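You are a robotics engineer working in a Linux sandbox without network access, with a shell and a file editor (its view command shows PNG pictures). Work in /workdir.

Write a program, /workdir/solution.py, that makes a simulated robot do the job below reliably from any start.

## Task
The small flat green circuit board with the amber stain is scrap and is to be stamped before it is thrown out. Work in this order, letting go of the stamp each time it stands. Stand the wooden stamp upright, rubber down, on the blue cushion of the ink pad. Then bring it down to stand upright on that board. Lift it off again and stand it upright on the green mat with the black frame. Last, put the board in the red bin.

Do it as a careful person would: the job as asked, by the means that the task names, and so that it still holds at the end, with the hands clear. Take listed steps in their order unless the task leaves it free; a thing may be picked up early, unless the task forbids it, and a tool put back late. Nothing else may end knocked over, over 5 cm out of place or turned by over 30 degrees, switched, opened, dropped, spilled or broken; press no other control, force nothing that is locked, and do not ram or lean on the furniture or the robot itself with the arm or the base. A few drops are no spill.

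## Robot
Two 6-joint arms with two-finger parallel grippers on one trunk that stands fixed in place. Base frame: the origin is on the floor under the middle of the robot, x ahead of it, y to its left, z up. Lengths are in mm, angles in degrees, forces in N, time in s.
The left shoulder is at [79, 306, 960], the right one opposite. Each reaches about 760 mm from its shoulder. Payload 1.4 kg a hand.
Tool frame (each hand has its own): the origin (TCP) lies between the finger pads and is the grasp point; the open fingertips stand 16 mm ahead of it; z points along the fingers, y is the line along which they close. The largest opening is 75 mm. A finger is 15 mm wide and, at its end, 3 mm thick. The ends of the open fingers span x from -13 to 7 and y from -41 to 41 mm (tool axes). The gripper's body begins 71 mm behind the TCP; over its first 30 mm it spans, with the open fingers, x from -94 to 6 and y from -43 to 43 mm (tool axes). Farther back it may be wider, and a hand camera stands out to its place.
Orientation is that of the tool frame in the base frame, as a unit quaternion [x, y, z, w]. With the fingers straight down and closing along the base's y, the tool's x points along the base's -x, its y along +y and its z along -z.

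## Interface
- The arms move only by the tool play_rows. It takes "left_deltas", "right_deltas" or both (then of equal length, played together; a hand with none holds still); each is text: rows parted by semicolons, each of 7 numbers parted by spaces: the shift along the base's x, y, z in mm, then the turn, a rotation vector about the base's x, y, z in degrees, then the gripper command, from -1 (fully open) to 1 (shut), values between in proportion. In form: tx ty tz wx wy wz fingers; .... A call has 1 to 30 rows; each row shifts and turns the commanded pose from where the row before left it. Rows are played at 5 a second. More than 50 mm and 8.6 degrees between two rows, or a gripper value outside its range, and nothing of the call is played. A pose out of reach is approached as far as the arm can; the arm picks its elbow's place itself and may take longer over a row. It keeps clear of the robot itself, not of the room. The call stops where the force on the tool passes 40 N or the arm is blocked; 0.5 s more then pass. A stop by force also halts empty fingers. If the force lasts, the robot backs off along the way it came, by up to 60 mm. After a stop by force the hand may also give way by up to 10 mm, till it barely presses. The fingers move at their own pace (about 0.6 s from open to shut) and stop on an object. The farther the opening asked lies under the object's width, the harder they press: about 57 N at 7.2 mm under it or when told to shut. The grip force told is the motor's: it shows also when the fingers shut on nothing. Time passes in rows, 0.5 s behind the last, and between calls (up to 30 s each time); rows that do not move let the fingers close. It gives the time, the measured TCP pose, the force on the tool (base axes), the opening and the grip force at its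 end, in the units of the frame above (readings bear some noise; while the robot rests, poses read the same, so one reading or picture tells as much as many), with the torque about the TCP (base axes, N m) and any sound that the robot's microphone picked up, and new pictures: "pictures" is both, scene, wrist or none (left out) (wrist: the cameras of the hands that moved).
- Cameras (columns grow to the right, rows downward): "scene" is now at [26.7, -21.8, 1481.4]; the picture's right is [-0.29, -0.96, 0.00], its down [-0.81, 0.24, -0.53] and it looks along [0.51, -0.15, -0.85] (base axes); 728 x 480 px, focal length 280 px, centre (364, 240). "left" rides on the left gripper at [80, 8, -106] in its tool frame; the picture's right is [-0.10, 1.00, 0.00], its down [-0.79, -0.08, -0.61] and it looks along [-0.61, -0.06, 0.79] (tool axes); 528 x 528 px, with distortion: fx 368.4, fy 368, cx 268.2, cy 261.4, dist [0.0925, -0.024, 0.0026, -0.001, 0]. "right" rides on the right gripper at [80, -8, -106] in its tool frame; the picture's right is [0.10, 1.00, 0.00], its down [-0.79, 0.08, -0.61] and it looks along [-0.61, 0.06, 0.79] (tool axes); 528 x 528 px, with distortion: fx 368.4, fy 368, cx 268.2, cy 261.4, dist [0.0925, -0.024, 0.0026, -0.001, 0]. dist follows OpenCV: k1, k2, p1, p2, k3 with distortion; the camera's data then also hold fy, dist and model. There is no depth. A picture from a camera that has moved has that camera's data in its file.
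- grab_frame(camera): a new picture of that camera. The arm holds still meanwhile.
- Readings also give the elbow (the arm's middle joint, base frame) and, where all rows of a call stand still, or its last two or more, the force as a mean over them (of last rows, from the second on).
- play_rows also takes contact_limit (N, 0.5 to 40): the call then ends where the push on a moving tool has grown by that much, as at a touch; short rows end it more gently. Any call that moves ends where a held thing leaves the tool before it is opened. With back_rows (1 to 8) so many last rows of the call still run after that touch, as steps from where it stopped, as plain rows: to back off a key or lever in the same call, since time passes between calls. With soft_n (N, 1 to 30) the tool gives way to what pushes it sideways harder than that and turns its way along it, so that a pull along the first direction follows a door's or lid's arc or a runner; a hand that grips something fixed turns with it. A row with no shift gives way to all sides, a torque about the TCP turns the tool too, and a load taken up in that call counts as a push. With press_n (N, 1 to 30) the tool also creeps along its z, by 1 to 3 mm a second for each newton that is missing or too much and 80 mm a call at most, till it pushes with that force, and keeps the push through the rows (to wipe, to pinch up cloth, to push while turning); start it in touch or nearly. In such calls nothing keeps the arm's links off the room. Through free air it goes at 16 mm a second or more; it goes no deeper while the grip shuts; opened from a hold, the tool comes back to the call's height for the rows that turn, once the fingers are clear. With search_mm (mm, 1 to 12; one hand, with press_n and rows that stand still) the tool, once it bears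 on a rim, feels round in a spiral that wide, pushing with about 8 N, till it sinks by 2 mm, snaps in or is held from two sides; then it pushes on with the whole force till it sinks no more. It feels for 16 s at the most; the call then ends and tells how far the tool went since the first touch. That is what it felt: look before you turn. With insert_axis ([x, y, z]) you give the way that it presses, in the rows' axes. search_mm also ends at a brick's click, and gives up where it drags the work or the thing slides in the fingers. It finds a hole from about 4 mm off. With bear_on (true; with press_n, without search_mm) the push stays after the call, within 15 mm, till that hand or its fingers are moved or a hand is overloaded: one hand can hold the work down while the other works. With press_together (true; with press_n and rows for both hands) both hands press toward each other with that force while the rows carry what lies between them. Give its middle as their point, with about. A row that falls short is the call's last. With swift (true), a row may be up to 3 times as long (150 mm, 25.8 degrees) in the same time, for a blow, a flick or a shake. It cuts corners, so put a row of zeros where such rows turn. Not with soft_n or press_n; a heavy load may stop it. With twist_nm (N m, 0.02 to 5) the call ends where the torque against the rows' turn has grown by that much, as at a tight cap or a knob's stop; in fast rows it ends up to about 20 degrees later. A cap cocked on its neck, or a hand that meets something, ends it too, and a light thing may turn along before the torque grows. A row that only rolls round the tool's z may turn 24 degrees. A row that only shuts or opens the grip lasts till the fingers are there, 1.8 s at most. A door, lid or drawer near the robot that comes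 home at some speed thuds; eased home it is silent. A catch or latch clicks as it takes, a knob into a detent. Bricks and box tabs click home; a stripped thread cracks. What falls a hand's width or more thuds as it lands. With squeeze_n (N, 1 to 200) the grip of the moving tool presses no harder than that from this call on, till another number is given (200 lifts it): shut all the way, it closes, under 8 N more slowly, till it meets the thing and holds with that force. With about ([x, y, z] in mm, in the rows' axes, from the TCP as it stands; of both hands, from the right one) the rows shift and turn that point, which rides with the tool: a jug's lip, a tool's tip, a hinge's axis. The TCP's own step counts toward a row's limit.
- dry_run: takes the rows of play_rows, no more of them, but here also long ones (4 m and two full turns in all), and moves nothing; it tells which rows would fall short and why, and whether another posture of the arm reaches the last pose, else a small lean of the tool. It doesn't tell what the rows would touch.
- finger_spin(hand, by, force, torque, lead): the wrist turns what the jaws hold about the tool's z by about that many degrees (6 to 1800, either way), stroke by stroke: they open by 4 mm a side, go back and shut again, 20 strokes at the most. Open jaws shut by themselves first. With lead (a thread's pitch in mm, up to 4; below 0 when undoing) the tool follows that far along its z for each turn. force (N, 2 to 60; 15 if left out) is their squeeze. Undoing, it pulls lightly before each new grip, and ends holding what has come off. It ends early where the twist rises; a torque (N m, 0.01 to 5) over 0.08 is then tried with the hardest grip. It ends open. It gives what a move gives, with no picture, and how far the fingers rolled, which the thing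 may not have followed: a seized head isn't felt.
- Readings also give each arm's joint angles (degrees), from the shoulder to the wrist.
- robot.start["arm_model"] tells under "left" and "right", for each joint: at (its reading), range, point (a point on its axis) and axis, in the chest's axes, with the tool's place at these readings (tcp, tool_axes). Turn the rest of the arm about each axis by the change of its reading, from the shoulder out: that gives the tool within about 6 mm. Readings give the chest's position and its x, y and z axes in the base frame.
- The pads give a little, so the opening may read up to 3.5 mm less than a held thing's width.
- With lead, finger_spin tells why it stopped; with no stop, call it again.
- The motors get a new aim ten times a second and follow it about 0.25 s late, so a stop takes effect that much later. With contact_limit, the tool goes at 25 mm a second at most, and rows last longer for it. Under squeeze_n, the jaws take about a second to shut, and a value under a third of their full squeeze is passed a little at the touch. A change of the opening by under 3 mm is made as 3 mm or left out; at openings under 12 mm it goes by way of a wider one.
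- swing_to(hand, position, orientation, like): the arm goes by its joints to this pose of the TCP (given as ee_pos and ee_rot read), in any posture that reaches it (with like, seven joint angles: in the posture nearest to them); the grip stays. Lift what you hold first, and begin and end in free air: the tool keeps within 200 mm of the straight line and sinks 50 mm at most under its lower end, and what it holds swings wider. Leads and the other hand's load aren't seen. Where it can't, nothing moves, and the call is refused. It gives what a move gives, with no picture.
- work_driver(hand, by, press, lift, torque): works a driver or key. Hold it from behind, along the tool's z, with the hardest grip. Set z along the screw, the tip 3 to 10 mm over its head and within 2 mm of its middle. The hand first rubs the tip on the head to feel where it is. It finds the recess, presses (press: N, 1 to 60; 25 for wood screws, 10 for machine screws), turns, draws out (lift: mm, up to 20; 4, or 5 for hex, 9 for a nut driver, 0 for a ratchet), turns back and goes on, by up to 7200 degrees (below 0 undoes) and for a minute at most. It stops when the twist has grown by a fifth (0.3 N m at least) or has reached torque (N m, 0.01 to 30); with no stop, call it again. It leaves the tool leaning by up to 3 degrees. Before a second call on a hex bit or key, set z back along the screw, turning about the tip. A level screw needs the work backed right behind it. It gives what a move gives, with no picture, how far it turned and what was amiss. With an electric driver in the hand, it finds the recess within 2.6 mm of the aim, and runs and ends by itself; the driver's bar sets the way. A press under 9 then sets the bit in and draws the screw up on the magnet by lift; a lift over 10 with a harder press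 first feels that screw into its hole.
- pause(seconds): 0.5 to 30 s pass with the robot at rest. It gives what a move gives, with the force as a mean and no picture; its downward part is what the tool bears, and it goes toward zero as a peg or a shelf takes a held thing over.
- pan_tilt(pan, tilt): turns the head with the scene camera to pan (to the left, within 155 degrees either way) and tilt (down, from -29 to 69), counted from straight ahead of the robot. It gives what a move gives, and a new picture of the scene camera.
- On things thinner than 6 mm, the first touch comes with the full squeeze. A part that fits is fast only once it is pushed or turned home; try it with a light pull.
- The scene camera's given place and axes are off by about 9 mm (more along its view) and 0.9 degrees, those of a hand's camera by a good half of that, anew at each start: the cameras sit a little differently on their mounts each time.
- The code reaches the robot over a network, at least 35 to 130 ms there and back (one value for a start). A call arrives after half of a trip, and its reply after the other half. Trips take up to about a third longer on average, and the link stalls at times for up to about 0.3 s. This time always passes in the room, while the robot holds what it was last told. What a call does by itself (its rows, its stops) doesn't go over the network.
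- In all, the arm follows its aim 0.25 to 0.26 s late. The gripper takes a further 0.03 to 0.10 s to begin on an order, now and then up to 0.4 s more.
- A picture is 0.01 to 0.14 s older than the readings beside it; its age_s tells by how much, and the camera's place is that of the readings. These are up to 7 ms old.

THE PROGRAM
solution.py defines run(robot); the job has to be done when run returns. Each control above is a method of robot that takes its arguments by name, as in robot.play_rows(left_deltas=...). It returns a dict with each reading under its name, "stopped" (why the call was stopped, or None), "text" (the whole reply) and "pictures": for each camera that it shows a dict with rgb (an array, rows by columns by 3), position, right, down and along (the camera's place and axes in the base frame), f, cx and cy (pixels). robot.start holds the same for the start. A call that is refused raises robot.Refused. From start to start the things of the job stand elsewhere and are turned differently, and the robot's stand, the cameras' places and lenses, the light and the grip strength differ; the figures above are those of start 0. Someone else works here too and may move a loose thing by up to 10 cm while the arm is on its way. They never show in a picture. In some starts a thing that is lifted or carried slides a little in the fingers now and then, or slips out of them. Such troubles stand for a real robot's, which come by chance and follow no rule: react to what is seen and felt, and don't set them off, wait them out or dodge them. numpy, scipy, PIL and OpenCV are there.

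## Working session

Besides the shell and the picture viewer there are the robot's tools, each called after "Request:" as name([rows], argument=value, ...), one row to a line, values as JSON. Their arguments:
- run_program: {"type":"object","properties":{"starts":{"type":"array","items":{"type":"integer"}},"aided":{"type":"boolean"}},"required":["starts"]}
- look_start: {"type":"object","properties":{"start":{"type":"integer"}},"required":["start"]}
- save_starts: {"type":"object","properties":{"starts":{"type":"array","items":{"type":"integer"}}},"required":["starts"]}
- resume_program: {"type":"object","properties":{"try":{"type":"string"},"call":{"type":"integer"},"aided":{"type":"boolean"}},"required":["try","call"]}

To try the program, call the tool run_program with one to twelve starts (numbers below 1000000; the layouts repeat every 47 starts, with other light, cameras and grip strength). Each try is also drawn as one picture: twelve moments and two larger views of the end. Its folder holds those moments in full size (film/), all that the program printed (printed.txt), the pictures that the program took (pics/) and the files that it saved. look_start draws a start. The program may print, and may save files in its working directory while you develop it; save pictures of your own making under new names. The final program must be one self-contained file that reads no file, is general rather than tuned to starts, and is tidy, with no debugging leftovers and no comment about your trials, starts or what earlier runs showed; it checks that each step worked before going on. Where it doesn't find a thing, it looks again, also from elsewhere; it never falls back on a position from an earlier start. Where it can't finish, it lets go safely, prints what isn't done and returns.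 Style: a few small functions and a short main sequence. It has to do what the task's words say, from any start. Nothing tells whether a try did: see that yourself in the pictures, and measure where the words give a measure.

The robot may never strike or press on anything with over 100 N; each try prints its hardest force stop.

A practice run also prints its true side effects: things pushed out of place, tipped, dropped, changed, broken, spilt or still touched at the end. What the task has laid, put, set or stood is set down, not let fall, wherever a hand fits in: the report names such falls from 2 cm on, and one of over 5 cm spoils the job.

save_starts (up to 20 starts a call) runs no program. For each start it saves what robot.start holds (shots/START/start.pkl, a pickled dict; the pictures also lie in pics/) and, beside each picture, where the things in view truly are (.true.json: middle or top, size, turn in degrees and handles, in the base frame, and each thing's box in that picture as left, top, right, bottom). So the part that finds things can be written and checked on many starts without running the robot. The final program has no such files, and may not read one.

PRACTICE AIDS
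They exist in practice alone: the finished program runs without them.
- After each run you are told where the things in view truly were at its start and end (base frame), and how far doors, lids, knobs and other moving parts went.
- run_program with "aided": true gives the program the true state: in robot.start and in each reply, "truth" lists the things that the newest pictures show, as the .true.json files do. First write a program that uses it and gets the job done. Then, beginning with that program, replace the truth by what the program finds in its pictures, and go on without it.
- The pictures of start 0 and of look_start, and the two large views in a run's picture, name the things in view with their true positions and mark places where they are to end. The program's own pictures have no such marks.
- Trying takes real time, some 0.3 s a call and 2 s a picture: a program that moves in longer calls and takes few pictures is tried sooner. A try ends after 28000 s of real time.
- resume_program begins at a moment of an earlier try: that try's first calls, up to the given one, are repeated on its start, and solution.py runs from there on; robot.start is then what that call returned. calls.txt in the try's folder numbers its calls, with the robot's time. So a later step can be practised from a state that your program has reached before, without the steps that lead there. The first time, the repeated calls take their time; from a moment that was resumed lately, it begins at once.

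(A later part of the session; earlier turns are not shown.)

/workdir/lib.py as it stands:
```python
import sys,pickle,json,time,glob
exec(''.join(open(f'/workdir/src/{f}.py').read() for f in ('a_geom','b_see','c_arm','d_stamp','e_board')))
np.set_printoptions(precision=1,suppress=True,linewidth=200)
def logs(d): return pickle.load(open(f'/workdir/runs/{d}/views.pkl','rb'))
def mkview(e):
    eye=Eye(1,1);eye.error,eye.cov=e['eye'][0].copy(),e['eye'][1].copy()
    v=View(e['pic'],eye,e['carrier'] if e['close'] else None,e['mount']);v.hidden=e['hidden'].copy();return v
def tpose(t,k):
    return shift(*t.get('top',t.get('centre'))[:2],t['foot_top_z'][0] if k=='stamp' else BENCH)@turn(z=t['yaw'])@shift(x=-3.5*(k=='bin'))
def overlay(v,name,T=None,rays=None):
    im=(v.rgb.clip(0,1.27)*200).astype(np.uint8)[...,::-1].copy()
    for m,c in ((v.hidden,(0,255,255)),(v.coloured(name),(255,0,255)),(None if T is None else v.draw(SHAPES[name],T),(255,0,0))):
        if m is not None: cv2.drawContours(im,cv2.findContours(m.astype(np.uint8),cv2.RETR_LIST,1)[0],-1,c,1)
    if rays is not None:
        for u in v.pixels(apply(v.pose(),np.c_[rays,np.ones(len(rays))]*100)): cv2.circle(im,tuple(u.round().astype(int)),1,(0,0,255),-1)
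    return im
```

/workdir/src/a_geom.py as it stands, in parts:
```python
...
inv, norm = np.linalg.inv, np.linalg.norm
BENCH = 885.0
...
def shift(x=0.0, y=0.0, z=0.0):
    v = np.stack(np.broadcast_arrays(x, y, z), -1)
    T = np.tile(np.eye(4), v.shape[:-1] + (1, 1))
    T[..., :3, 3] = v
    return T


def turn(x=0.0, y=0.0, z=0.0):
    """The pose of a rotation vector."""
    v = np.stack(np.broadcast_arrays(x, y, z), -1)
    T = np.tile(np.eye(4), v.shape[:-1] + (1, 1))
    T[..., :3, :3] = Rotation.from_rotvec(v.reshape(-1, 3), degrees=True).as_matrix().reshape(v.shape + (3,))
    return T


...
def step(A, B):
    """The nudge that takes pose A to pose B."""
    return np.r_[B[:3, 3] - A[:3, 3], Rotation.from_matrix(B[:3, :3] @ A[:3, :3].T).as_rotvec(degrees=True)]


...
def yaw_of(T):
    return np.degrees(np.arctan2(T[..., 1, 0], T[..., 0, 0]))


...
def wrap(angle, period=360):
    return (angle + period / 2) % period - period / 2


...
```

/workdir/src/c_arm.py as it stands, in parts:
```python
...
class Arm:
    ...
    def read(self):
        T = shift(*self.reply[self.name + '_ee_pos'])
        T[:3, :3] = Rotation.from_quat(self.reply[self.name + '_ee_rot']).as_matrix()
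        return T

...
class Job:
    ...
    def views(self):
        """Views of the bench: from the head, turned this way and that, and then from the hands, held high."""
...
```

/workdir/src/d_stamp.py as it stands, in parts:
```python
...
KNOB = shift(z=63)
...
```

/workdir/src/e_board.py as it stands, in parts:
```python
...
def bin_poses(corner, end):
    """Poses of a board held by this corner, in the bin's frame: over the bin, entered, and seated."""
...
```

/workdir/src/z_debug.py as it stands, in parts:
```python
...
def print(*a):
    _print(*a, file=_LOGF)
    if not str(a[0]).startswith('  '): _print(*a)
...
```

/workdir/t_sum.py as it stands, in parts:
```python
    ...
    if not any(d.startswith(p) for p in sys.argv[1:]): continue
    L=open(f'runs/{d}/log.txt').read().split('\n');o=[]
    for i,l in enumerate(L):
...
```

Request:
run_program(starts=[24,25,26,31,32,33,34,35,36,37], aided=true)

```text
start 24: the program ran to its end; ended at 780 s after 531 calls; force stops 0; side effects: none; picture: runs/023_start24/film.png
truly, at the start (base frame, mm): rubber stamp middle [455.0, 190.0, 924.0], turned -15.0 degrees; ink pad top [407.0, 63.0, 899.0], turned -81.0 degrees; freshly soldered board middle [389.0, -116.0, 887.0], turned -25.0 degrees; cleaning jig middle [690.0, -100.0, 889.0], turned -90.0 degrees; red reject bin top [481.0, -411.0, 888.0], turned -178.0 degrees; red reject bin middle [480.0, -411.0, 907.0], turned -178.0 degrees; route card middle [620.0, 350.0, 886.0], turned -90.0 degrees; ink pad middle [443.0, 68.0, 893.0], turned -81.0 degrees; hexagon socket middle [655.0, -431.0, 916.0], turned to 0.0 degrees (shut 0.0, open 360.0); grey screw dish middle [660.0, -330.0, 892.0], turned -90.0 degrees; driver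 spindle middle [655.0, -455.0, 916.0], slid to -0.0 (shut 0.0, open 8.0); antistatic brush middle [576.0, 130.0, 902.0], turned -80.0 degrees; amber standoff driver middle [673.0, -570.0, 913.0], turned -180.0 degrees
truly, at the end (base frame, mm): rubber stamp middle [697.0, -95.0, 927.0], turned 3.0 degrees; ink pad top [407.0, 63.0, 899.0], turned -81.0 degrees; freshly soldered board middle [375.0, -346.0, 887.0], turned -118.0 degrees; cleaning jig middle [690.0, -100.0, 889.0], turned -90.0 degrees; red reject bin top [493.0, -425.0, 888.0], turned -173.0 degrees; red reject bin middle [491.0, -425.0, 907.0], turned -173.0 degrees
truly, parts that move: hexagon socket turns from 0 (shut) to 360 (open) degrees: 0 at the start, 0 to 0 on the way, 0 at the end; driver spindle slides from 0 (shut) to 8 (open) mm: -0 at the start, -0 to -0 on the way, -0 at the end; conveyor main switch turns from -45 (shut) to 45 (open) degrees: 45 at the start, 45 to 45 on the way, 45 at the end; bowl feeder switch turns from -12 (shut) to 12 (open) degrees: -12 at the start, -12 to -12 on the way, -12 at the end; feed rate dial turns from -45 (shut) to 45 (open) degrees: -45 at the start, -45 to -45 on the way, -45 at the end; green send button slides from 0 (shut) to 4 (open) mm: -0 at the start, -0 to -0 on the way, -0 at the end; red stop button slides from 0 (shut) to 4 (open) mm: -0 at the start, -0 to -0 on the way, -0 at the end; blue return button slides from 0 (shut) to 4 (open) mm: -0 at the start, -0 to -0 on the way, -0 at the end
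Setback: the stamp is not where it was.
Setback: the board is not in the hand.
Setback: the board is not in the hand.
Setback: the board is not in the hand.
Setback: the board does not come to the edge.
Setback: the board is not in the hand.
Not done: put the board in the bin.
end t 780.2 calls 531 cpu 90

start 25: the program ran to its end; ended at 323 s after 221 calls; force stops 0; side effects: none; picture: runs/023_start25/film.png
truly, at the start (base frame, mm): rubber stamp middle [478.0, 342.0, 924.0], turned -169.0 degrees; ink pad top [474.0, 222.0, 899.0], turned -90.0 degrees; freshly soldered board middle [501.0, 24.0, 887.0], turned -47.0 degrees; cleaning jig middle [690.0, -100.0, 889.0], turned -90.0 degrees; red reject bin top [493.0, -216.0, 888.0], turned -52.0 degrees; red reject bin middle [494.0, -217.0, 907.0], turned -52.0 degrees; ink pad middle [510.0, 222.0, 893.0], turned -90.0 degrees; route card middle [620.0, 350.0, 886.0], turned -90.0 degrees; hexagon socket middle [655.0, -431.0, 916.0], turned to 0.0 degrees (shut 0.0, open 360.0); grey screw dish middle [660.0, -330.0, 892.0], turned -90.0 degrees; driver spindle middle [655.0, -455.0, 916.0], slid to -0.0 (shut 0.0, open 8.0); antistatic brush middle [640.0, 222.0, 902.0], turned -80.0 degrees; amber standoff driver middle [673.0, -570.0, 913.0], turned -180.0 degrees
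truly, at the end (base frame, mm): rubber stamp middle [700.0, -92.0, 927.0], turned -99.0 degrees; ink pad top [474.0, 222.0, 899.0], turned -90.0 degrees; freshly soldered board middle [505.0, -207.0, 924.0], turned -44.0 degrees; cleaning jig middle [690.0, -100.0, 889.0], turned -90.0 degrees
truly, parts that move: hexagon socket turns from 0 (shut) to 360 (open) degrees: 0 at the start, 0 to 0 on the way, 0 at the end; driver spindle slides from 0 (shut) to 8 (open) mm: -0 at the start, -0 to -0 on the way, -0 at the end; feed rate dial turns from -45 (shut) to 45 (open) degrees: -45 at the start, -45 to -45 on the way, -45 at the end; bowl feeder switch turns from -12 (shut) to 12 (open) degrees: -12 at the start, -12 to -12 on the way, -12 at the end; conveyor main switch turns from -45 (shut) to 45 (open) degrees: 45 at the start, 45 to 45 on the way, 45 at the end; green send button slides from 0 (shut) to 4 (open) mm: -0 at the start, -0 to -0 on the way, -0 at the end; blue return button slides from 0 (shut) to 4 (open) mm: -0 at the start, -0 to -0 on the way, -0 at the end; red stop button slides from 0 (shut) to 4 (open) mm: -0 at the start, -0 to -0 on the way, -0 at the end
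Done.
end t 323.2 calls 221 cpu 43

start 26: the program ran to its end; ended at 725 s after 537 calls; force stops 0; side effects: none; picture: runs/023_start26/film.png
truly, at the start (base frame, mm): rubber stamp middle [431.0, 359.0, 924.0], turned -18.0 degrees; ink pad top [460.0, 132.0, 899.0], turned -88.0 degrees; freshly soldered board middle [470.0, -194.0, 887.0], turned -4.0 degrees; cleaning jig middle [690.0, -100.0, 889.0], turned -90.0 degrees; red reject bin top [469.0, -402.0, 888.0], turned 164.0 degrees; red reject bin middle [468.0, -402.0, 907.0], turned 164.0 degrees; ink pad middle [496.0, 133.0, 893.0], turned -88.0 degrees; route card middle [620.0, 350.0, 886.0], turned -90.0 degrees; hexagon socket middle [655.0, -431.0, 916.0], turned to 0.0 degrees (shut 0.0, open 360.0); driver spindle middle [655.0, -455.0, 916.0], slid to -0.0 (shut 0.0, open 8.0); grey screw dish middle [660.0, -330.0, 892.0], turned -90.0 degrees; antistatic brush middle [615.0, 130.0, 902.0], turned -80.0 degrees; amber standoff driver middle [673.0, -570.0, 913.0], turned -180.0 degrees
truly, at the end (base frame, mm): rubber stamp middle [693.0, -97.0, 927.0], turned -174.0 degrees; ink pad top [460.0, 132.0, 899.0], turned -88.0 degrees; freshly soldered board middle [479.0, -402.0, 924.0], turned -14.0 degrees; cleaning jig middle [690.0, -100.0, 889.0], turned -90.0 degrees; red reject bin top [483.0, -400.0, 888.0], turned 166.0 degrees; red reject bin middle [481.0, -400.0, 907.0], turned 166.0 degrees
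truly, parts that move: hexagon socket turns from 0 (shut) to 360 (open) degrees: 0 at the start, 0 to 0 on the way, 0 at the end; driver spindle slides from 0 (shut) to 8 (open) mm: -0 at the start, -0 to -0 on the way, -0 at the end; conveyor main switch turns from -45 (shut) to 45 (open) degrees: 45 at the start, 45 to 45 on the way, 45 at the end; bowl feeder switch turns from -12 (shut) to 12 (open) degrees: -12 at the start, -12 to -12 on the way, -12 at the end; feed rate dial turns from -45 (shut) to 45 (open) degrees: -45 at the start, -45 to -45 on the way, -45 at the end; green send button slides from 0 (shut) to 4 (open) mm: -0 at the start, -0 to -0 on the way, -0 at the end; red stop button slides from 0 (shut) to 4 (open) mm: -0 at the start, -0 to -0 on the way, -0 at the end; blue return button slides from 0 (shut) to 4 (open) mm: -0 at the start, -0 to -0 on the way, -0 at the end
Setback: the board does not come to the edge.
Setback: the board does not come to the edge.
Done.
end t 725.4 calls 537 cpu 77

start 31: the program ran to its end; ended at 321 s after 217 calls; force stops 0; side effects: none; picture: runs/023_start31/film.png
truly, at the start (base frame, mm): rubber stamp middle [410.0, 223.0, 924.0], turned -160.0 degrees; ink pad top [513.0, -9.0, 899.0], turned 138.0 degrees; freshly soldered board middle [464.0, -200.0, 887.0], turned 2.0 degrees; cleaning jig middle [690.0, -200.0, 889.0], turned -90.0 degrees; red reject bin middle [479.0, -503.0, 907.0], turned -122.0 degrees; route card middle [620.0, 250.0, 886.0], turned -90.0 degrees; grey screw dish middle [660.0, -430.0, 892.0], turned -90.0 degrees; hexagon socket middle [655.0, -531.0, 916.0], turned to 0.0 degrees (shut 0.0, open 360.0); driver spindle middle [655.0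, -555.0, 916.0], slid to -0.0 (shut 0.0, open 8.0); ink pad middle [489.0, -36.0, 893.0], turned 138.0 degrees
truly, at the end (base frame, mm): rubber stamp middle [680.0, -208.0, 927.0], turned 93.0 degrees; ink pad top [513.0, -9.0, 899.0], turned 138.0 degrees; freshly soldered board middle [495.0, -512.0, 925.0], turned 56.0 degrees; cleaning jig middle [690.0, -200.0, 889.0], turned -90.0 degrees; red reject bin middle [501.0, -511.0, 907.0], turned -123.0 degrees
truly, parts that move: hexagon socket turns from 0 (shut) to 360 (open) degrees: 0 at the start, 0 to 0 on the way, 0 at the end; driver spindle slides from 0 (shut) to 8 (open) mm: -0 at the start, -0 to -0 on the way, -0 at the end; feed rate dial turns from -45 (shut) to 45 (open) degrees: -45 at the start, -45 to -45 on the way, -45 at the end; conveyor main switch turns from -45 (shut) to 45 (open) degrees: 45 at the start, 45 to 45 on the way, 45 at the end; red stop button slides from 0 (shut) to 4 (open) mm: -0 at the start, -0 to -0 on the way, -0 at the end; blue return button slides from 0 (shut) to 4 (open) mm: -0 at the start, -0 to -0 on the way, -0 at the end; green send button slides from 0 (shut) to 4 (open) mm: -0 at the start, -0 to -0 on the way, -0 at the end; bowl feeder switch turns from -12 (shut) to 12 (open) degrees: -12 at the start, -12 to -12 on the way, -12 at the end
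Done.
end t 321.4 calls 217 cpu 41

start 32: the program ran to its end; ended at 144 s after 96 calls; force stops 0; side effects: none; picture: runs/023_start32/film.png
truly, at the start (base frame, mm): rubber stamp middle [504.0, 318.0, 924.0], turned -179.0 degrees; ink pad top [411.0, 219.0, 899.0], turned -167.0 degrees; freshly soldered board middle [388.0, 20.0, 887.0], turned -173.0 degrees; cleaning jig middle [690.0, 0.0, 889.0], turned -90.0 degrees; red reject bin top [396.0, -245.0, 888.0], turned -170.0 degrees; red reject bin middle [395.0, -245.0, 907.0], turned -170.0 degrees; ink pad middle [419.0, 184.0, 893.0], turned -167.0 degrees; antistatic brush middle [580.0, 230.0, 902.0], turned -80.0 degrees; route card middle [620.0, 450.0, 886.0], turned -90.0 degrees; driver spindle middle [655.0, -355.0, 916.0], slid to -0.0 (shut 0.0, open 8.0); hexagon socket middle [655.0, -331.0, 916.0], turned to 0.0 degrees (shut 0.0, open 360.0); amber standoff driver middle [673.0, -470.0, 913.0], turned -180.0 degrees; grey screw dish middle [660.0, -230.0, 892.0], turned -90.0 degrees; flux cleaner pot middle [700.0, 210.0, 918.0], turned -90.0 degrees
truly, at the end (base frame, mm): rubber stamp middle [389.0, 22.0, 929.0], turned -173.0 degrees; ink pad top [411.0, 219.0, 899.0], turned -168.0 degrees; freshly soldered board middle [388.0, 20.0, 887.0], turned -173.0 degrees; cleaning jig middle [690.0, 0.0, 889.0], turned -90.0 degrees; red reject bin top [396.0, -245.0, 888.0], turned -170.0 degrees; red reject bin middle [395.0, -245.0, 907.0], turned -170.0 degrees; ink pad middle [419.0, 184.0, 893.0], turned -168.0 degrees
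truly, parts that move: driver spindle slides from 0 (shut) to 8 (open) mm: -0 at the start, -0 to -0 on the way, -0 at the end; hexagon socket turns from 0 (shut) to 360 (open) degrees: 0 at the start, 0 to 0 on the way, 0 at the end; conveyor main switch turns from -45 (shut) to 45 (open) degrees: 45 at the start, 45 to 45 on the way, 45 at the end; green send button slides from 0 (shut) to 4 (open) mm: -0 at the start, -0 to -0 on the way, -0 at the end; bowl feeder switch turns from -12 (shut) to 12 (open) degrees: -12 at the start, -12 to -12 on the way, -12 at the end; red stop button slides from 0 (shut) to 4 (open) mm: -0 at the start, -0 to -0 on the way, -0 at the end; feed rate dial turns from -45 (shut) to 45 (open) degrees: -45 at the start, -45 to -45 on the way, -45 at the end; blue return button slides from 0 (shut) to 4 (open) mm: -0 at the start, -0 to -0 on the way, -0 at the end
Setback: the stamp does not stand upright on the board.
Setback: no grip takes the stamp to the board.
Setback: no grip takes the stamp to the board.
Setback: no grip takes the stamp to the board.
Setback: no grip takes the stamp to the board.
Not done: stand the stamp on the board; stand the stamp on the mat; put the board in the bin.
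end t 141.9 calls 86 cpu 34

start 33: the program ran to its end; ended at 607 s after 399 calls; force stops 0; side effects: none; picture: runs/023_start33/film.png
truly, at the start (base frame, mm): rubber stamp middle [349.0, 239.0, 924.0], turned 163.0 degrees; ink pad top [526.0, 192.0, 899.0], turned 74.0 degrees; freshly soldered board middle [477.0, -1.0, 887.0], turned -116.0 degrees; cleaning jig middle [690.0, -100.0, 889.0], turned -90.0 degrees; red reject bin top [419.0, -205.0, 888.0], turned -113.0 degrees; red reject bin middle [418.0, -206.0, 907.0], turned -113.0 degrees; ink pad middle [491.0, 202.0, 893.0], turned 74.0 degrees; route card middle [620.0, 350.0, 886.0], turned -90.0 degrees; hexagon socket middle [655.0, -431.0, 916.0], turned to 0.0 degrees (shut 0.0, open 360.0); grey screw dish middle [660.0, -330.0, 892.0], turned -90.0 degrees; driver spindle middle [655.0, -455.0, 916.0], slid to -0.0 (shut 0.0, open 8.0); antistatic brush middle [640.0, 192.0, 902.0], turned -80.0 degrees; amber standoff driver middle [673.0, -570.0, 913.0], turned -180.0 degrees
truly, at the end (base frame, mm): rubber stamp middle [694.0, -141.0, 927.0], turned -79.0 degrees; ink pad top [526.0, 192.0, 899.0], turned 74.0 degrees; freshly soldered board middle [366.0, -20.0, 887.0], turned -166.0 degrees; cleaning jig middle [690.0, -100.0, 889.0], turned -90.0 degrees; red reject bin top [419.0, -205.0, 888.0], turned -113.0 degrees; red reject bin middle [418.0, -206.0, 907.0], turned -113.0 degrees
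truly, parts that move: hexagon socket turns from 0 (shut) to 360 (open) degrees: 0 at the start, 0 to 0 on the way, 0 at the end; driver spindle slides from 0 (shut) to 8 (open) mm: -0 at the start, -0 to -0 on the way, -0 at the end; feed rate dial turns from -45 (shut) to 45 (open) degrees: -45 at the start, -45 to -45 on the way, -45 at the end; bowl feeder switch turns from -12 (shut) to 12 (open) degrees: -12 at the start, -12 to -12 on the way, -12 at the end; conveyor main switch turns from -45 (shut) to 45 (open) degrees: 45 at the start, 45 to 45 on the way, 45 at the end; green send button slides from 0 (shut) to 4 (open) mm: -0 at the start, -0 to -0 on the way, -0 at the end; red stop button slides from 0 (shut) to 4 (open) mm: -0 at the start, -0 to -0 on the way, -0 at the end; blue return button slides from 0 (shut) to 4 (open) mm: -0 at the start, -0 to -0 on the way, -0 at the end
Setback: the board is not in the hand.
Setback: the board is not in the hand.
Setback: the board is not in the hand.
Setback: the right arm finds no way.
Setback: the right arm finds no way.
Not done: put the board in the bin.
end t 606.8 calls 399 cpu 68

start 34: the program ran to its end; ended at 756 s after 526 calls; force stops 0; side effects: reject bin was pushed out of place; picture: runs/023_start34/film.png
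truly, at the start (base frame, mm): rubber stamp middle [513.0, 185.0, 924.0], turned 34.0 degrees; ink pad top [535.0, -37.0, 899.0], turned -21.0 degrees; freshly soldered board middle [477.0, -156.0, 887.0], turned -1.0 degrees; cleaning jig middle [740.0, -250.0, 889.0], turned -90.0 degrees; red reject bin top [486.0, -313.0, 888.0], turned 151.0 degrees; red reject bin middle [485.0, -312.0, 907.0], turned 151.0 degrees; ink pad middle [548.0, -3.0, 893.0], turned -21.0 degrees; route card middle [670.0, 200.0, 886.0], turned -90.0 degrees; grey screw dish middle [710.0, -480.0, 892.0], turned -90.0 degrees
truly, at the end (base frame, mm): rubber stamp middle [742.0, -246.0, 927.0], turned -28.0 degrees; ink pad top [536.0, -32.0, 899.0], turned -23.0 degrees; freshly soldered board middle [544.0, -348.0, 927.0], turned -50.0 degrees; cleaning jig middle [740.0, -250.0, 889.0], turned -90.0 degrees; red reject bin top [559.0, -335.0, 888.0], turned 134.0 degrees
truly, parts that move: feed rate dial turns from -45 (shut) to 45 (open) degrees: -45 at the start, -45 to -45 on the way, -45 at the end; conveyor main switch turns from -45 (shut) to 45 (open) degrees: 45 at the start, 45 to 45 on the way, 45 at the end; red stop button slides from 0 (shut) to 4 (open) mm: -0 at the start, -0 to -0 on the way, -0 at the end; blue return button slides from 0 (shut) to 4 (open) mm: -0 at the start, -0 to -0 on the way, -0 at the end; green send button slides from 0 (shut) to 4 (open) mm: -0 at the start, -0 to -0 on the way, -0 at the end; bowl feeder switch turns from -12 (shut) to 12 (open) degrees: -12 at the start, -12 to -12 on the way, -12 at the end; hexagon socket turns from 0 (shut) to 360 (open) degrees: 0 at the start, 0 to 0 on the way, 0 at the end; driver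 spindle slides from 0 (shut) to 8 (open) mm: -0 at the start, -0 to -0 on the way, -0 at the end
Setback: the stamp does not stand upright on the mat.
Setback: the board is not in the hand.
Setback: the right arm finds no way.
Setback: the board is not in the hand.
Setback: the board is not in the bin.
Done.
end t 756.4 calls 525 cpu 73

start 35: the program ran to its end; ended at 346 s after 224 calls; force stops 0; side effects: none; picture: runs/023_start35/film.png
truly, at the start (base frame, mm): rubber stamp middle [445.0, 67.0, 924.0], turned 150.0 degrees; ink pad top [500.0, -35.0, 899.0], turned -98.0 degrees; freshly soldered board middle [472.0, -222.0, 887.0], turned 14.0 degrees; cleaning jig middle [740.0, -250.0, 889.0], turned -90.0 degrees; red reject bin middle [549.0, -497.0, 907.0], turned 61.0 degrees; ink pad middle [536.0, -40.0, 893.0], turned -98.0 degrees; route card middle [670.0, 200.0, 886.0], turned -90.0 degrees; grey screw dish middle [710.0, -480.0, 892.0], turned -90.0 degrees
truly, at the end (base frame, mm): rubber stamp middle [746.0, -250.0, 927.0], turned -1.0 degrees; ink pad top [500.0, -35.0, 899.0], turned -98.0 degrees; freshly soldered board middle [543.0, -527.0, 926.0], turned 64.0 degrees; cleaning jig middle [740.0, -250.0, 889.0], turned -90.0 degrees; red reject bin middle [557.0, -500.0, 907.0], turned 64.0 degrees
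truly, parts that move: conveyor main switch turns from -45 (shut) to 45 (open) degrees: 45 at the start, 45 to 45 on the way, 45 at the end; bowl feeder switch turns from -12 (shut) to 12 (open) degrees: -12 at the start, -12 to -12 on the way, -12 at the end; green send button slides from 0 (shut) to 4 (open) mm: -0 at the start, -0 to -0 on the way, -0 at the end; feed rate dial turns from -45 (shut) to 45 (open) degrees: -45 at the start, -45 to -45 on the way, -45 at the end; hexagon socket turns from 0 (shut) to 360 (open) degrees: 0 at the start, 0 to 0 on the way, 0 at the end; driver spindle slides from 0 (shut) to 8 (open) mm: -0 at the start, -0 to -0 on the way, -0 at the end; red stop button slides from 0 (shut) to 4 (open) mm: -0 at the start, -0 to -0 on the way, -0 at the end
Setback: the stamp does not stand upright on the mat.
Done.
end t 345.7 calls 224 cpu 41

start 36: the program ran to its end; ended at 819 s after 595 calls; force stops 0; side effects: ink pad was pushed out of place; picture: runs/023_start36/film.png
truly, at the start (base frame, mm): rubber stamp middle [541.0, 259.0, 924.0], turned 154.0 degrees; ink pad top [428.0, 98.0, 899.0], turned 5.0 degrees; freshly soldered board middle [505.0, -88.0, 887.0], turned 75.0 degrees; cleaning jig middle [690.0, -100.0, 889.0], turned -90.0 degrees; red reject bin top [513.0, -362.0, 888.0], turned 106.0 degrees; red reject bin middle [513.0, -361.0, 907.0], turned 106.0 degrees; ink pad middle [425.0, 134.0, 893.0], turned 5.0 degrees; route card middle [620.0, 350.0, 886.0], turned -90.0 degrees; hexagon socket middle [655.0, -431.0, 916.0], turned to 0.0 degrees (shut 0.0, open 360.0); grey screw dish middle [660.0, -330.0, 892.0], turned -90.0 degrees; driver spindle middle [655.0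, -455.0, 916.0], slid to -0.0 (shut 0.0, open 8.0); amber standoff driver middle [673.0, -570.0, 913.0], turned -180.0 degrees; antistatic brush middle [640.0, 104.0, 902.0], turned -80.0 degrees
truly, at the end (base frame, mm): rubber stamp middle [685.0, -93.0, 927.0], turned -90.0 degrees; ink pad top [445.0, 145.0, 899.0], turned -17.0 degrees; freshly soldered board middle [362.0, 74.0, 887.0], turned 148.0 degrees; cleaning jig middle [690.0, -100.0, 889.0], turned -90.0 degrees; red reject bin top [513.0, -362.0, 888.0], turned 106.0 degrees; red reject bin middle [513.0, -361.0, 907.0], turned 106.0 degrees
truly, parts that move: hexagon socket turns from 0 (shut) to 360 (open) degrees: 0 at the start, 0 to 0 on the way, 0 at the end; driver spindle slides from 0 (shut) to 8 (open) mm: -0 at the start, -0 to -0 on the way, -0 at the end; conveyor main switch turns from -45 (shut) to 45 (open) degrees: 45 at the start, 45 to 45 on the way, 45 at the end; green send button slides from 0 (shut) to 4 (open) mm: -0 at the start, -0 to -0 on the way, -0 at the end; red stop button slides from 0 (shut) to 4 (open) mm: -0 at the start, -0 to -0 on the way, -0 at the end; bowl feeder switch turns from -12 (shut) to 12 (open) degrees: -12 at the start, -12 to -12 on the way, -12 at the end; blue return button slides from 0 (shut) to 4 (open) mm: -0 at the start, -0 to -0 on the way, -0 at the end; feed rate dial turns from -45 (shut) to 45 (open) degrees: -45 at the start, -45 to -45 on the way, -45 at the end
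Setback: the board is not in the hand.
Setback: the board does not come to the edge.
Setback: the board does not come to the edge.
Setback: the right arm stopped: out of reach.
Setback: the board is not in the hand.
Not done: put the board in the bin.
end t 818.7 calls 595 cpu 91

start 37: the program ran to its end; ended at 424 s after 278 calls; force stops 0; side effects: none; picture: runs/023_start37/film.png
truly, at the start (base frame, mm): rubber stamp middle [402.0, 206.0, 924.0], turned -157.0 degrees; ink pad top [444.0, 86.0, 899.0], turned 129.0 degrees; freshly soldered board middle [396.0, -112.0, 887.0], turned 1.0 degrees; cleaning jig middle [690.0, -200.0, 889.0], turned -90.0 degrees; red reject bin top [473.0, -392.0, 888.0], turned -27.0 degrees; red reject bin middle [474.0, -393.0, 907.0], turned -27.0 degrees; route card middle [620.0, 250.0, 886.0], turned -90.0 degrees; ink pad middle [416.0, 63.0, 893.0], turned 129.0 degrees; grey screw dish middle [660.0, -430.0, 892.0], turned -90.0 degrees; hexagon socket middle [655.0, -531.0, 916.0], turned to 0.0 degrees (shut 0.0, open 360.0); antistatic brush middle [640.0, 111.0, 902.0], turned -80.0 degrees; driver spindle middle [655.0, -555.0, 916.0], slid to -0.0 (shut 0.0, open 8.0)
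truly, at the end (base frame, mm): rubber stamp middle [692.0, -193.0, 927.0], turned -178.0 degrees; ink pad top [444.0, 86.0, 899.0], turned 129.0 degrees; freshly soldered board middle [442.0, -379.0, 927.0], turned -34.0 degrees; cleaning jig middle [690.0, -200.0, 889.0], turned -90.0 degrees; red reject bin middle [471.0, -404.0, 907.0], turned -29.0 degrees
truly, parts that move: hexagon socket turns from 0 (shut) to 360 (open) degrees: 0 at the start, 0 to 0 on the way, 0 at the end; driver spindle slides from 0 (shut) to 8 (open) mm: -0 at the start, -0 to -0 on the way, -0 at the end; conveyor main switch turns from -45 (shut) to 45 (open) degrees: 45 at the start, 45 to 45 on the way, 45 at the end; red stop button slides from 0 (shut) to 4 (open) mm: -0 at the start, -0 to -0 on the way, -0 at the end; green send button slides from 0 (shut) to 4 (open) mm: -0 at the start, -0 to -0 on the way, -0 at the end; blue return button slides from 0 (shut) to 4 (open) mm: -0 at the start, -0 to -0 on the way, -0 at the end; feed rate dial turns from -45 (shut) to 45 (open) degrees: -45 at the start, -45 to -45 on the way, -45 at the end; bowl feeder switch turns from -12 (shut) to 12 (open) degrees: -12 at the start, -12 to -12 on the way, -12 at the end
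Setback: the stamp is not where it was.
Setback: the board is not in the hand.
Done.
end t 423.8 calls 278 cpu 46
```

```bash
cd /workdir && for s in 24 25 26 31 33 34 35 36 37; do echo "== $s"; grep -h "track board head\|  in hand \[\|^Setback\|  heights" runs/023_start$s/log.txt | sed 's/track board head//;s/true z.*tilt/tilt/' | cut -c1-120; done
```

```text
== 24
Setback: the stamp is not where it was.
  200  ov 0.89 [ 361.7 -218.   884.7] yaw 172 lean 0.2 err [ 1.7 -7. ] 0 tilt 0 
  206  ov 0.94 [ 410.4 -224.7  959.7] yaw 173 lean 19.6 err [ 5.4 -8.7] 1 tilt 19 
  in hand [-1.5 -0.5  6.1  0.5 -0.8 -0.9] gap [-1.1  0.7]
  213  ov 0.05  
Setback: the board is not in the hand.
  237  ov 0.81 [ 362.1 -246.7  885.4] yaw 15 lean 0.2 err [ 2.1 -6.7] 0 tilt 0 
  244  ov 0.93 [ 409.2 -254.6  963.2] yaw 17 lean 20.0 err [ 4.2 -7.6] 1 tilt 19 
  in hand [-0.  -1.5  5.  -0.3 -1.  -0.7] gap [-0.6 -0.8]
  251  ov 0.00  
Setback: the board is not in the hand.
  313  ov 0.94 [ 370.4 -177.2  884.7] yaw 25 lean 0.4 err [ 1.4 -6.2] 0 tilt 0 
  318  ov 0.94 [ 417.1 -178.2  953.7] yaw 26 lean 20.9 err [ 3.1 -7.2] 0 tilt 20 
  in hand [-3.7  0.5  4.6 -0.1  0.1  0.2] gap [0.7 5.3]
  325  ov 0.00  
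Setback: the board is not in the hand.
Setback: the board does not come to the edge.
  511  ov 0.82 [ 359.7 -259.   885.5] yaw -3 lean 0.2 err [ 1.7 -6. ] 0 tilt 0 
  517  ov 0.93 [ 406.8 -267.8  962. ] yaw -0 lean 20.1 err [ 4.8 -8.8] 1 tilt 19 
  in hand [-0.7 -0.6  4.6 -0.3 -2.3 -0.7] gap [-1.3 -0.2]
  524  ov 0.00  
Setback: the board is not in the hand.
== 25
  191  ov 0.93 [361.1 119.8 884.2] yaw 153 lean 2.0 err [-1.9  5.8] 1 tilt 0 
  197  ov 0.91 [399.3 123.6 937. ] yaw 152 lean 23.8 err [-1.7  3.6] 1 tilt 23 
  in hand [-1.1 -4.7 -3.6 -2.1  2.  -2.6] gap [-15.3   8.7]
  204  ov 0.86 [ 464.6 -207.5  985.5] yaw 124 lean 38.5 err [-0.4  5.5] -5 tilt 36 
  in hand [-2.1 -0.   3.7 -3.   5.5  1.1] gap [-11.2   7.6]
  heights 0.8755254816899196 3.875901916032717
== 26
Setback: the board does not come to the edge.
Setback: the board does not come to the edge.
  502  ov 0.92 [ 346.9 -295.2  879.7] yaw 17 lean 1.1 err [ -1.1 -11.2] -1 tilt 0 
  510  ov 0.93 [ 407.6 -291.3  963.1] yaw 19 lean 16.4 err [  7.6 -17.3] 0 tilt 18 
  in hand [-9.9 11.3  9.4 -4.5  3.8 -1.1] gap [25.1 19.7]
  517  ov 0.94 [ 436.8 -420.9  988.7] yaw -19 lean 31.2 err [ -3.2 -10.9] -0 tilt 31 
  in hand [ 6.9  2.6 -5.1 -0.5 -2.9  0.6] gap [20.6 16.5]
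  heights -3.957366751650511 -0.7093228439341601
== 31
  186  ov 0.91 [ 383.6 -229.5  884.7] yaw 24 lean 0.1 err [11.6  8.5] -3 tilt 0 
  192  ov 0.93 [ 423.  -228.3  949.6] yaw 27 lean 24.8 err [6.  9.7] -3 tilt 22 
  in hand [-3.8  6.9 -3.3 -4.   0.6 -0.8] gap [-18.1  -5.7]
  199  ov 0.76 [ 452.8 -486.9  993.3] yaw 56 lean 32.7 err [-3.2 16.1] -2 tilt 32 
  in hand [-8.6 -1.2  1.1 -0.5 -1.5  0.2] gap [ -2.1 -18.4]
  heights -3.4840718726156865 -1.2523696421407067
== 33
  192  ov 0.93 [351.1  57.3 886.4] yaw 2 lean 0.3 err [-1.9 -8.7] 1 tilt 0 
  198  ov 0.93 [393.5  65.3 946. ] yaw 1 lean 21.9 err [-0.5 -7.7] 1 tilt 23 
  in hand [ 2.6 -5.2  1.   0.   1.5 -2.6] gap [10.7 10.3]
  205  ov 0.00  
Setback: the board is not in the hand.
  231  ov 0.93 [353.3  63.1 887.1] yaw 1 lean 0.4 err [-2.7 -8.9] 1 tilt 0 
  237  ov 0.95 [397.5  70.9 946.5] yaw 2 lean 20.8 err [-1.5 -8.1] 1 tilt 21 
  in hand [ 2.9 -3.6  2.8  0.5 -1.1 -0.1] gap [11.5 10.1]
  244  ov 0.00  
Setback: the board is not in the hand.
  273  ov 0.92 [359.2  70.8 887. ] yaw 4 lean 0.4 err [-2.8 -8.2] 1 tilt 0 
  278  ov 0.94 [400.5  78.9 946.9] yaw 3 lean 20.2 err [-1.5 -8.1] 1 tilt 21 
  in hand [ 3.4 -2.8  0.2  0.9  2.  -0. ] gap [10.7  9.9]
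  285  ov 0.00  
Setback: the board is not in the hand.
Setback: the right arm finds no way.
Setback: the right arm finds no way.
== 34
Setback: the stamp does not stand upright on the mat.
  199  ov 0.91 [ 412.  -153.7  881. ] yaw -1 lean 1.2 err [6.  2.3] 0 tilt 0 
  205  ov 0.92 [ 461.  -152.5  951. ] yaw -2 lean 18.6 err [8.  2.5] -0 tilt 20 
  in hand [-4.2 -6.   3.5  1.5  0.4 -2.2] gap [2.8 4.3]
  212  ov 0.00  
Setback: the board is not in the hand.
  237  ov 0.89 [ 396.6 -192.6  885.3] yaw 26 lean 0.2 err [3.6 2.4] -0 tilt 0 
  243  ov 0.93 [ 449.6 -190.3  964.9] yaw 27 lean 18.0 err [4.6 1.7] -0 tilt 19 
  in hand [-1.7 -5.8  6.   2.3  0.5 -0.9] gap [-2.7  1.1]
Setback: the right arm finds no way.
  308  ov 0.91 [ 423.  -122.4  884.4] yaw 20 lean 0.0 err [5.  3.6] -1 tilt 0 
  314  ov 0.92 [ 481.  -121.   960.2] yaw 15 lean 17.7 err [5. 5.] -0 tilt 18 
  in hand [-0.  -7.5  9.9  3.2  5.9 -0.3] gap [-4.7 -1.1]
  321  ov 0.00  
Setback: the board is not in the hand.
  399  ov 0.74 [ 423.2 -162.   884.2] yaw -30 lean 0.2 err [8.2 2. ] -1 tilt 0 
  405  ov 0.87 [ 481.4 -174.7  957.3] yaw -27 lean 27.3 err [18.4 -4.7] 1 tilt 20 
  in hand [-4.2 -6.3 13.6 -6.3 -0.  -4.4] gap [-3.5  5.7]
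  412  ov 0.60 [ 516.7 -389.7  995.8] yaw -75 lean 32.7 err [ 20.7 -56.7] -27 tilt 32 
  in hand [ 18.5 -11.4  53.8 -10.6  23.5   5.5] gap [ 8.9 -1.4]
  heights -5.541798737626664 0.9499007509259627
Setback: the board is not in the bin.
  489  ov 0.90 [ 405.1 -205.6  885.5] yaw 14 lean 0.4 err [2.1 1.4] -0 tilt 0 
  495  ov 0.94 [ 456.7 -200.6  965.3] yaw 14 lean 19.6 err [3.7 2.4] -1 tilt 20 
  in hand [-1.9  4.8  6.9 -0.1  1.8 -0.8] gap [ 5.1 -5.6]
  502  ov 0.85 [ 520.  -333.   983.5] yaw -47 lean 31.9 err [13. -2.] 1 tilt 31 
  in hand [11.2  2.6  1.7 -1.9  1.5 -1. ] gap [-9.4  0.8]
  heights -12.806186319945596 -7.014678361149436
== 35
Setback: the stamp does not stand upright on the mat.
  193  ov 0.62 [ 401.9 -242.6  885.2] yaw 18 lean 0.1 err [ -5.1 -18.6] -1 tilt 0 
  199  ov 0.87 [ 458.7 -246.1  957.2] yaw 16 lean 22.3 err [  3.7 -16.1] -5 tilt 20 
  in hand [-11.5  -2.2   8.4  -2.    6.3  -2.7] gap [12.9 25.7]
  206  ov 0.69 [ 516.8 -539.5  990.5] yaw 63 lean 34.2 err [  2.8 -11.5] -3 tilt 35 
  in hand [ 0.4 -1.9  2.4  0.4 -2.1 -1.6] gap [ 6.  29.5]
  heights -5.025404667215412 -1.7931037755803345
== 36
  179  ov 0.96 [352.6 -97.5 884.7] yaw 108 lean 0.2 err [ 2.6 -9.5] -1 tilt 0 
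  185  ov 0.94 [ 401.7 -103.3  958. ] yaw 109 lean 22.5 err [  3.7 -10.3] -0 tilt 20 
  in hand [-0.9  1.5  4.1 -2.5 -2.9 -2.5] gap [-7.5 11.4]
  192  ov 0.26  
Setback: the board is not in the hand.
Setback: the board does not come to the edge.
Setback: the board does not come to the edge.
Setback: the right arm stopped: out of reach.
  572  ov 0.95 [363.2  62.5 884.4] yaw 148 lean 0.7 err [ 2.2 -9.5] 0 tilt 0 
  578  ov 0.92 [402.9  66.4 936.7] yaw 147 lean 23.3 err [ 4.9 -9.6] -1 tilt 22 
  in hand [ 0.7  2.8 -0.8 -1.4  0.7  1.3] gap [-11.1  18.1]
  585  ov 0.39  
Setback: the board is not in the hand.
== 37
Setback: the stamp is not where it was.
  187  ov 0.95 [ 367.9 -117.   885.2] yaw 2 lean 0.1 err [ 2.9 -5. ] 1 tilt 0 
  193  ov 0.94 [ 422.3 -118.8  957.6] yaw -0 lean 19.7 err [ 5.3 -4.8] 1 tilt 19 
  in hand [-7.9 -0.8  8.9  0.5  1.9 -0.5] gap [-3.7  8.6]
  200  ov 0.28  
Setback: the board is not in the hand.
  246  ov 0.95 [ 365.7 -118.3  884. ] yaw -2 lean 0.2 err [ 3.7 -6.3] 1 tilt 0 
  252  ov 0.94 [ 415.  -116.7  952.8] yaw -2 lean 21.2 err [ 5.  -4.7] 0 tilt 20 
  in hand [-5.8  0.4  5.3 -0.4 -0.1 -1.4] gap [-4.2 10.2]
  259  ov 0.73 [ 487.9 -381.7  986.2] yaw -16 lean 34.1 err [ 39.9 -11.7] 12 tilt 33 
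  in hand [-8.  -8.1 27.3 -7.2 -6.6 -6.7] gap [-7.6  2.3]
  heights -8.088374626028667 -7.152028676652549
```

```bash
cd /workdir && cat > t_inhand.py <<'E'
from lib import *
import os
for d in sorted(os.listdir('runs')):
    if not d.startswith(tuple(sys.argv[1:])) or not os.path.exists(f'runs/{d}/views.pkl'): continue
    o=[]
    for e in logs(d):
        if e['kind']=='track' and e['close'] and e['name']=='stamp' and tuple(e['args'][1])==(6,6,6,7,7,9):
            if e['T'] is None: o.append('None'); continue
            s=step(e['args'][0]@KNOB,e['T']@KNOB); o.append('%.0f/%.0f'%(norm(s[:3]),norm(s[3:])))
    print(d[2:],' '.join(o))
E
python t_inhand.py 017 018 019 020 023
```

```text
7_start2 2/1 1/0 1/1 1/1 3/3 3/3
7_start45 1/1 2/2 6/1 2/0 2/1 0/0
7_start46 1/1 1/1 1/1 1/1 1/1 1/0
7_start9 2/2 0/0 1/1 1/0 0/0 1/1
8_start11 18/15 12/9 3/3 4/3 0/1 3/3
8_start12 1/0 0/0 3/2 2/1 1/0 0/0
8_start4 1/1 0/0 4/1 1/0 1/1 0/0
8_start45 1/0 1/1 1/1 2/0 1/1 1/5
8_start5 4/1 0/0 2/1 1/1 3/1 0/0
8_start6 0/1 0/1 6/6 7/5 2/0 0/1
8_start7 3/3 3/5 2/1 2/1 1/0 0/1
8_start8 1/0 1/2 4/2 1/0 3/1 1/2
9_start13 2/3 1/2 0/0 1/1 2/1 0/0
9_start14 6/5 1/2 8/3 6/4 2/2 1/2
9_start15 1/1 0/1 1/0 0/1 4/2 2/1
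9_start16 3/0 3/2 4/1 1/0 1/2 2/2
9_start18 6/6 1/1 2/3 2/1 2/0 0/0
9_start19 3/1 0/0 1/0 0/0 2/1 0/0
9_start20 5/3 2/1 3/6 4/2 3/1 2/1
9_start21 1/1 2/2 6/6 2/4 1/1 0/0
9_start22 5/6 4/4 2/1 0/1 8/11 10/10
9_start23 3/2 1/2 2/1 2/1 2/1 1/0
0_start14 6/6 1/1 2/2 2/3 2/1 1/1
0_start22 2/2 2/2 1/1 0/1 1/1 1/0
0_start24 5/3 1/2 1/1 0/1
0_start25 1/1 0/0 1/1 1/0 9/10 2/2
0_start26 2/1 1/0 1/0 0/0 2/2 0/1
0_start27 1/0 4/1 2/1 0/0 1/1 0/2
0_start28 1/0 0/0 1/1 0/1 1/1 2/2
0_start29 2/1 1/0 2/1 0/0 1/0 0/0 1/2 1/1
0_start31 2/0 0/1 4/1 0/1 0/1 0/1
0_start32 2/3 4/4 4/1 3/1 1/1 0/0 4/0 0/0 2/1 0/1
3_start24 4/3 1/1 4/0 0/0 1/1 0/0
3_start25 1/0 0/1 1/1 1/0 2/0 0/0
3_start26 3/1 1/0 3/0 0/0 2/1 2/0
3_start31 1/1 0/1 1/1 1/1 1/1 0/1
3_start32 1/1 3/3 1/0 1/3
3_start33 1/1 3/3 2/0 0/0 1/1 0/1
3_start34 1/0 0/1 2/1 1/0 2/1 0/0 1/0 0/0
3_start35 1/1 2/1 3/1 1/1 1/1 4/1 1/1 0/1
3_start36 3/2 3/2 3/1 1/1 2/1 0/0
3_start37 3/2 1/1 4/2 1/1 2/1 3/1
```

```bash
cd /workdir && cat > t_seat.py <<'E'
from lib import *
import os,re
al=[]
for d in sorted(os.listdir('runs')):
    if not d.startswith(tuple(sys.argv[1:])) or not os.path.exists(f'runs/{d}/views.pkl'): continue
    L=open(f'runs/{d}/log.txt').read().split('\n')
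    hs=[i for i,l in enumerate(L) if l.startswith('  heights')]
    if not hs: continue
    i=max(k for k in range(hs[0]) if 'move settle' in L[k]); n=int(L[i].split()[1])
    (c,yaw,_,_),(bc,byaw,_,_)=eval(L[i+1][4:])
    e=[e for e in logs(d) if e['name']=='bin' and e['close'] and e['n']<n][-1]
    Bn=shift(*bc[:2],BENCH)@turn(z=byaw)@shift(x=-3.5)
    P=[Bn@bin_poses(cn,en)[1] for cn in product((-1,1),(-1,1)) for en in (-1,1)]
    tz=e['carrier'][:3,2]; tx=e['carrier'][:3,0]
    P=min(P,key=lambda p: -(p[:3,2]@e['carrier'][:3,1])**2)
    err=np.array(c)-P[:3,3]; err[2]=0
    ih=[l for l in L[:i] if l.startswith('  in hand')]
    end=eval([l for l in L if l.startswith('   *')][-1][4:])
    o=(err@tz/norm(tz[:2]),err@tx/norm(tx[:2]),wrap(yaw-yaw_of(P),180)); al.append(o)
    print(d[2:],'along %.0f across %.0f yaw %.0f'%o,'pushed %.0f'%norm(np.subtract(end[1][0],bc)),ih[-1][10:] if d>'024' else '')
print(np.mean(al,0),np.std(al,0))
E
python t_seat.py 017 018 019 020
```

```text
Traceback (most recent call last):
  File "/workdir/t_seat.py", line 10, in <module>
    (c,yaw,_,_),(bc,byaw,_,_)=eval(L[i+1][4:])
                              ~~~~^^^^^^^^^^^^
  File "<string>", line 1
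    171 follow move touch_down [ 513.7 -416.2  973.4] lag [-1.8 -3.7  1.8  0.2  1.  -0. ] F [ 0.  -0.3  2.1] w 3.7
        ^^^^^^
SyntaxError: invalid syntax
```

```bash
cd /workdir && sed -i "s/    (c,yaw,_,_),(bc,byaw,_,_)=eval(L\[i+1\]\[4:\])/    if not L[i+1].startswith('   *') or L[i+1].count('[')<5: continue\n    (c,yaw,_,_),(bc,byaw,_,_)=eval(L[i+1][4:])/" t_seat.py && python t_seat.py 017 018 019 020
```

```text
8_start11 along 3 across 2 yaw 2 pushed 13 
8_start12 along 16 across -15 yaw -1 pushed 18 
8_start4 along 2 across -1 yaw -2 pushed 2 
8_start45 along -1 across 6 yaw -2 pushed 6 
8_start5 along 1 across -2 yaw 2 pushed 8 
8_start6 along -1 across -0 yaw -1 pushed 9 
8_start7 along 5 across -5 yaw -3 pushed 22 
8_start8 along -1 across -2 yaw 0 pushed 10 
9_start13 along 2 across -6 yaw 0 pushed 11 
9_start15 along -3 across 4 yaw -1 pushed 17 
9_start16 along 7 across -6 yaw -5 pushed 25 
9_start18 along 16 across -5 yaw 1 pushed 24 
9_start19 along 1 across -4 yaw 1 pushed 22 
9_start20 along 1 across 1 yaw 1 pushed 9 
9_start21 along 4 across 3 yaw 1 pushed 8 
9_start23 along 1 across 1 yaw -1 pushed 4 
0_start14 along 1 across -2 yaw 0 pushed 5 
0_start22 along -3 across 7 yaw -3 pushed 12 
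0_start26 along 23 across -23 yaw 3 pushed 1 
0_start27 along 3 across 1 yaw -1 pushed 8 
0_start28 along 4 across -4 yaw -4 pushed 19 
0_start29 along 5 across -1 yaw -1 pushed 16 
0_start32 along 11 across -2 yaw 0 pushed 25 
[ 4.2 -2.4 -0.6] [6.4 6.2 1.9]
```

```bash
cd /workdir && cat > t_push.py <<'E'
import sys,re,numpy as np
for d in sys.argv[1:]:
    L=open(f'runs/{d}/log.txt').read().split('\n')
    h=[i for i,l in enumerate(L) if l.startswith('  heights')][0]
    i=max(k for k in range(h) if 'move settle' in L[k]); b0=None; print(d,L[h])
    while i<len(L)-1 and 'park' not in L[i]:
        if L[i].startswith('   >') and L[i+1].startswith('   *'):
            (c,yaw,tilt,ft),(bc,byaw,_,_)=eval(L[i+1][4:]); b0=np.array(bc) if b0 is None else b0
            a=np.radians(byaw); R=np.array([[np.cos(a),np.sin(a)],[-np.sin(a),np.cos(a)]])
            print('  ',L[i].split()[3][:4],L[i].split()[4][:5],'rel',(R@(np.array(c)-bc)[:2]).round(),'low',ft[0],'tilt',tilt,'bin',(R@(bc-b0)[:2]).round(),byaw,'lagz',L[i].split('lag')[1].strip(' [').split()[2])
        i+=1
E
python t_push.py 019_start19 018_start7 020_start32
```

```text
019_start19   heights -7.756889946409842 -4.92963959005715
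   move settl rel [13. 17.] low 926.0 tilt 31 bin [0. 0.] 122.0 lagz -3.3
   move touch rel [11. 16.] low 897.0 tilt 31 bin [0. 0.] 122.0 lagz -2.5
   move touch rel [11. 16.] low 889.0 tilt 31 bin [0. 0.] 122.0 lagz -2.6
   move touch rel [11. 16.] low 885.0 tilt 31 bin [0. 0.] 122.0 lagz -2.1
   move touch rel [10. 16.] low 885.0 tilt 30 bin [0. 0.] 122.0 lagz -0.2
   move touch rel [10. 15.] low 885.0 tilt 29 bin [0. 0.] 122.0 lagz 1.1
   move touch rel [ 9. 14.] low 885.0 tilt 29 bin [0. 0.] 122.0 lagz 3.7
   move seat_ rel [1. 4.] low 888.0 tilt 23 bin [-10. -11.] 124.0 lagz -0.4
   move touch rel [1. 4.] low 890.0 tilt 22 bin [-11. -12.] 124.0 lagz 2.4
   move touch rel [-0.  5.] low 893.0 tilt 20 bin [-12. -14.] 124.0 lagz 8.4
   move touch rel [0. 6.] low 895.0 tilt 19 bin [-13. -15.] 125.0 lagz 10.4
   move touch rel [0. 6.] low 897.0 tilt 18 bin [-14. -16.] 125.0 lagz 14.3
   rela seat_ rel [0. 6.] low 898.0 tilt 17 bin [-14. -17.] 125.0 lagz 0.3
   seat bin_b rel [0. 6.] low 893.0 tilt 18 bin [-14. -17.] 125.0 lagz 3.5
   move seat_ rel [1. 5.] low 893.0 tilt 18 bin [-15. -16.] 125.0 lagz 0.6
018_start7   heights -5.418487230489177 -3.6262559340063945
   move settl rel [  8. -19.] low 924.0 tilt 31 bin [0. 0.] -132.0 lagz 2.6
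   move touch rel [  8. -20.] low 894.0 tilt 31 bin [0. 0.] -132.0 lagz 3.1
   move touch rel [  8. -20.] low 886.0 tilt 31 bin [0. 0.] -132.0 lagz 3.4
   move touch rel [  7. -19.] low 885.0 tilt 31 bin [0. 0.] -133.0 lagz 4.7
   move touch rel [  5. -19.] low 885.0 tilt 30 bin [0. 0.] -133.0 lagz 6.4
   move touch rel [  3. -18.] low 885.0 tilt 29 bin [0. 0.] -133.0 lagz 8.4
   move touch rel [  2. -18.] low 885.0 tilt 29 bin [-1.  1.] -133.0 lagz 10.6
   move seat_ rel [ 1. -4.] low 888.0 tilt 23 bin [-16.   5.] -136.0 lagz 5.3
   move touch rel [ 1. -4.] low 888.0 tilt 22 bin [-16.   6.] -136.0 lagz 6.1
   move touch rel [ 2. -3.] low 889.0 tilt 21 bin [-19.   7.] -136.0 lagz 10.8
   move touch rel [ 2. -3.] low 890.0 tilt 21 bin [-21.   9.] -136.0 lagz 13.8
   rela seat_ rel [ 2. -3.] low 890.0 tilt 20 bin [-21.   9.] -136.0 lagz 0.7
   seat bin_b rel [ 2. -3.] low 893.0 tilt 18 bin [-21.   9.] -136.0 lagz 0.6
   move seat_ rel [ 2. -3.] low 893.0 tilt 18 bin [-21.   9.] -136.0 lagz -1.2
020_start32   heights -4.665949611334554 -2.996053523922569
   move settl rel [  4. -16.] low 923.0 tilt 31 bin [0. 0.] -170.0 lagz 1.
   move touch rel [  5. -16.] low 893.0 tilt 31 bin [0. 0.] -170.0 lagz 1.4
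   move touch rel [  4. -17.] low 886.0 tilt 31 bin [0. 0.] -170.0 lagz 1.3
   move touch rel [  3. -17.] low 885.0 tilt 31 bin [0. 0.] -170.0 lagz 3.2
   move touch rel [  1. -16.] low 885.0 tilt 30 bin [0. 0.] -170.0 lagz 5.2
   move touch rel [  0. -15.] low 885.0 tilt 29 bin [0. 0.] -170.0 lagz 7.3
   move seat_ rel [ 0. -6.] low 888.0 tilt 23 bin [-17.   9.] -173.0 lagz 1.2
   move touch rel [ 0. -7.] low 888.0 tilt 23 bin [-18.  10.] -173.0 lagz 5.1
   move touch rel [ 0. -6.] low 890.0 tilt 21 bin [-20.  11.] -174.0 lagz 11.1
   move touch rel [-1. -7.] low 891.0 tilt 21 bin [-20.  13.] -174.0 lagz 13.7
   rela seat_ rel [ 0. -6.] low 891.0 tilt 20 bin [-21.  13.] -174.0 lagz 0.5
   seat bin_b rel [ 0. -6.] low 894.0 tilt 18 bin [-21.  13.] -174.0 lagz 0.4
   move seat_ rel [ 0. -6.] low 894.0 tilt 18 bin [-21.  13.] -174.0 lagz -3.3
```

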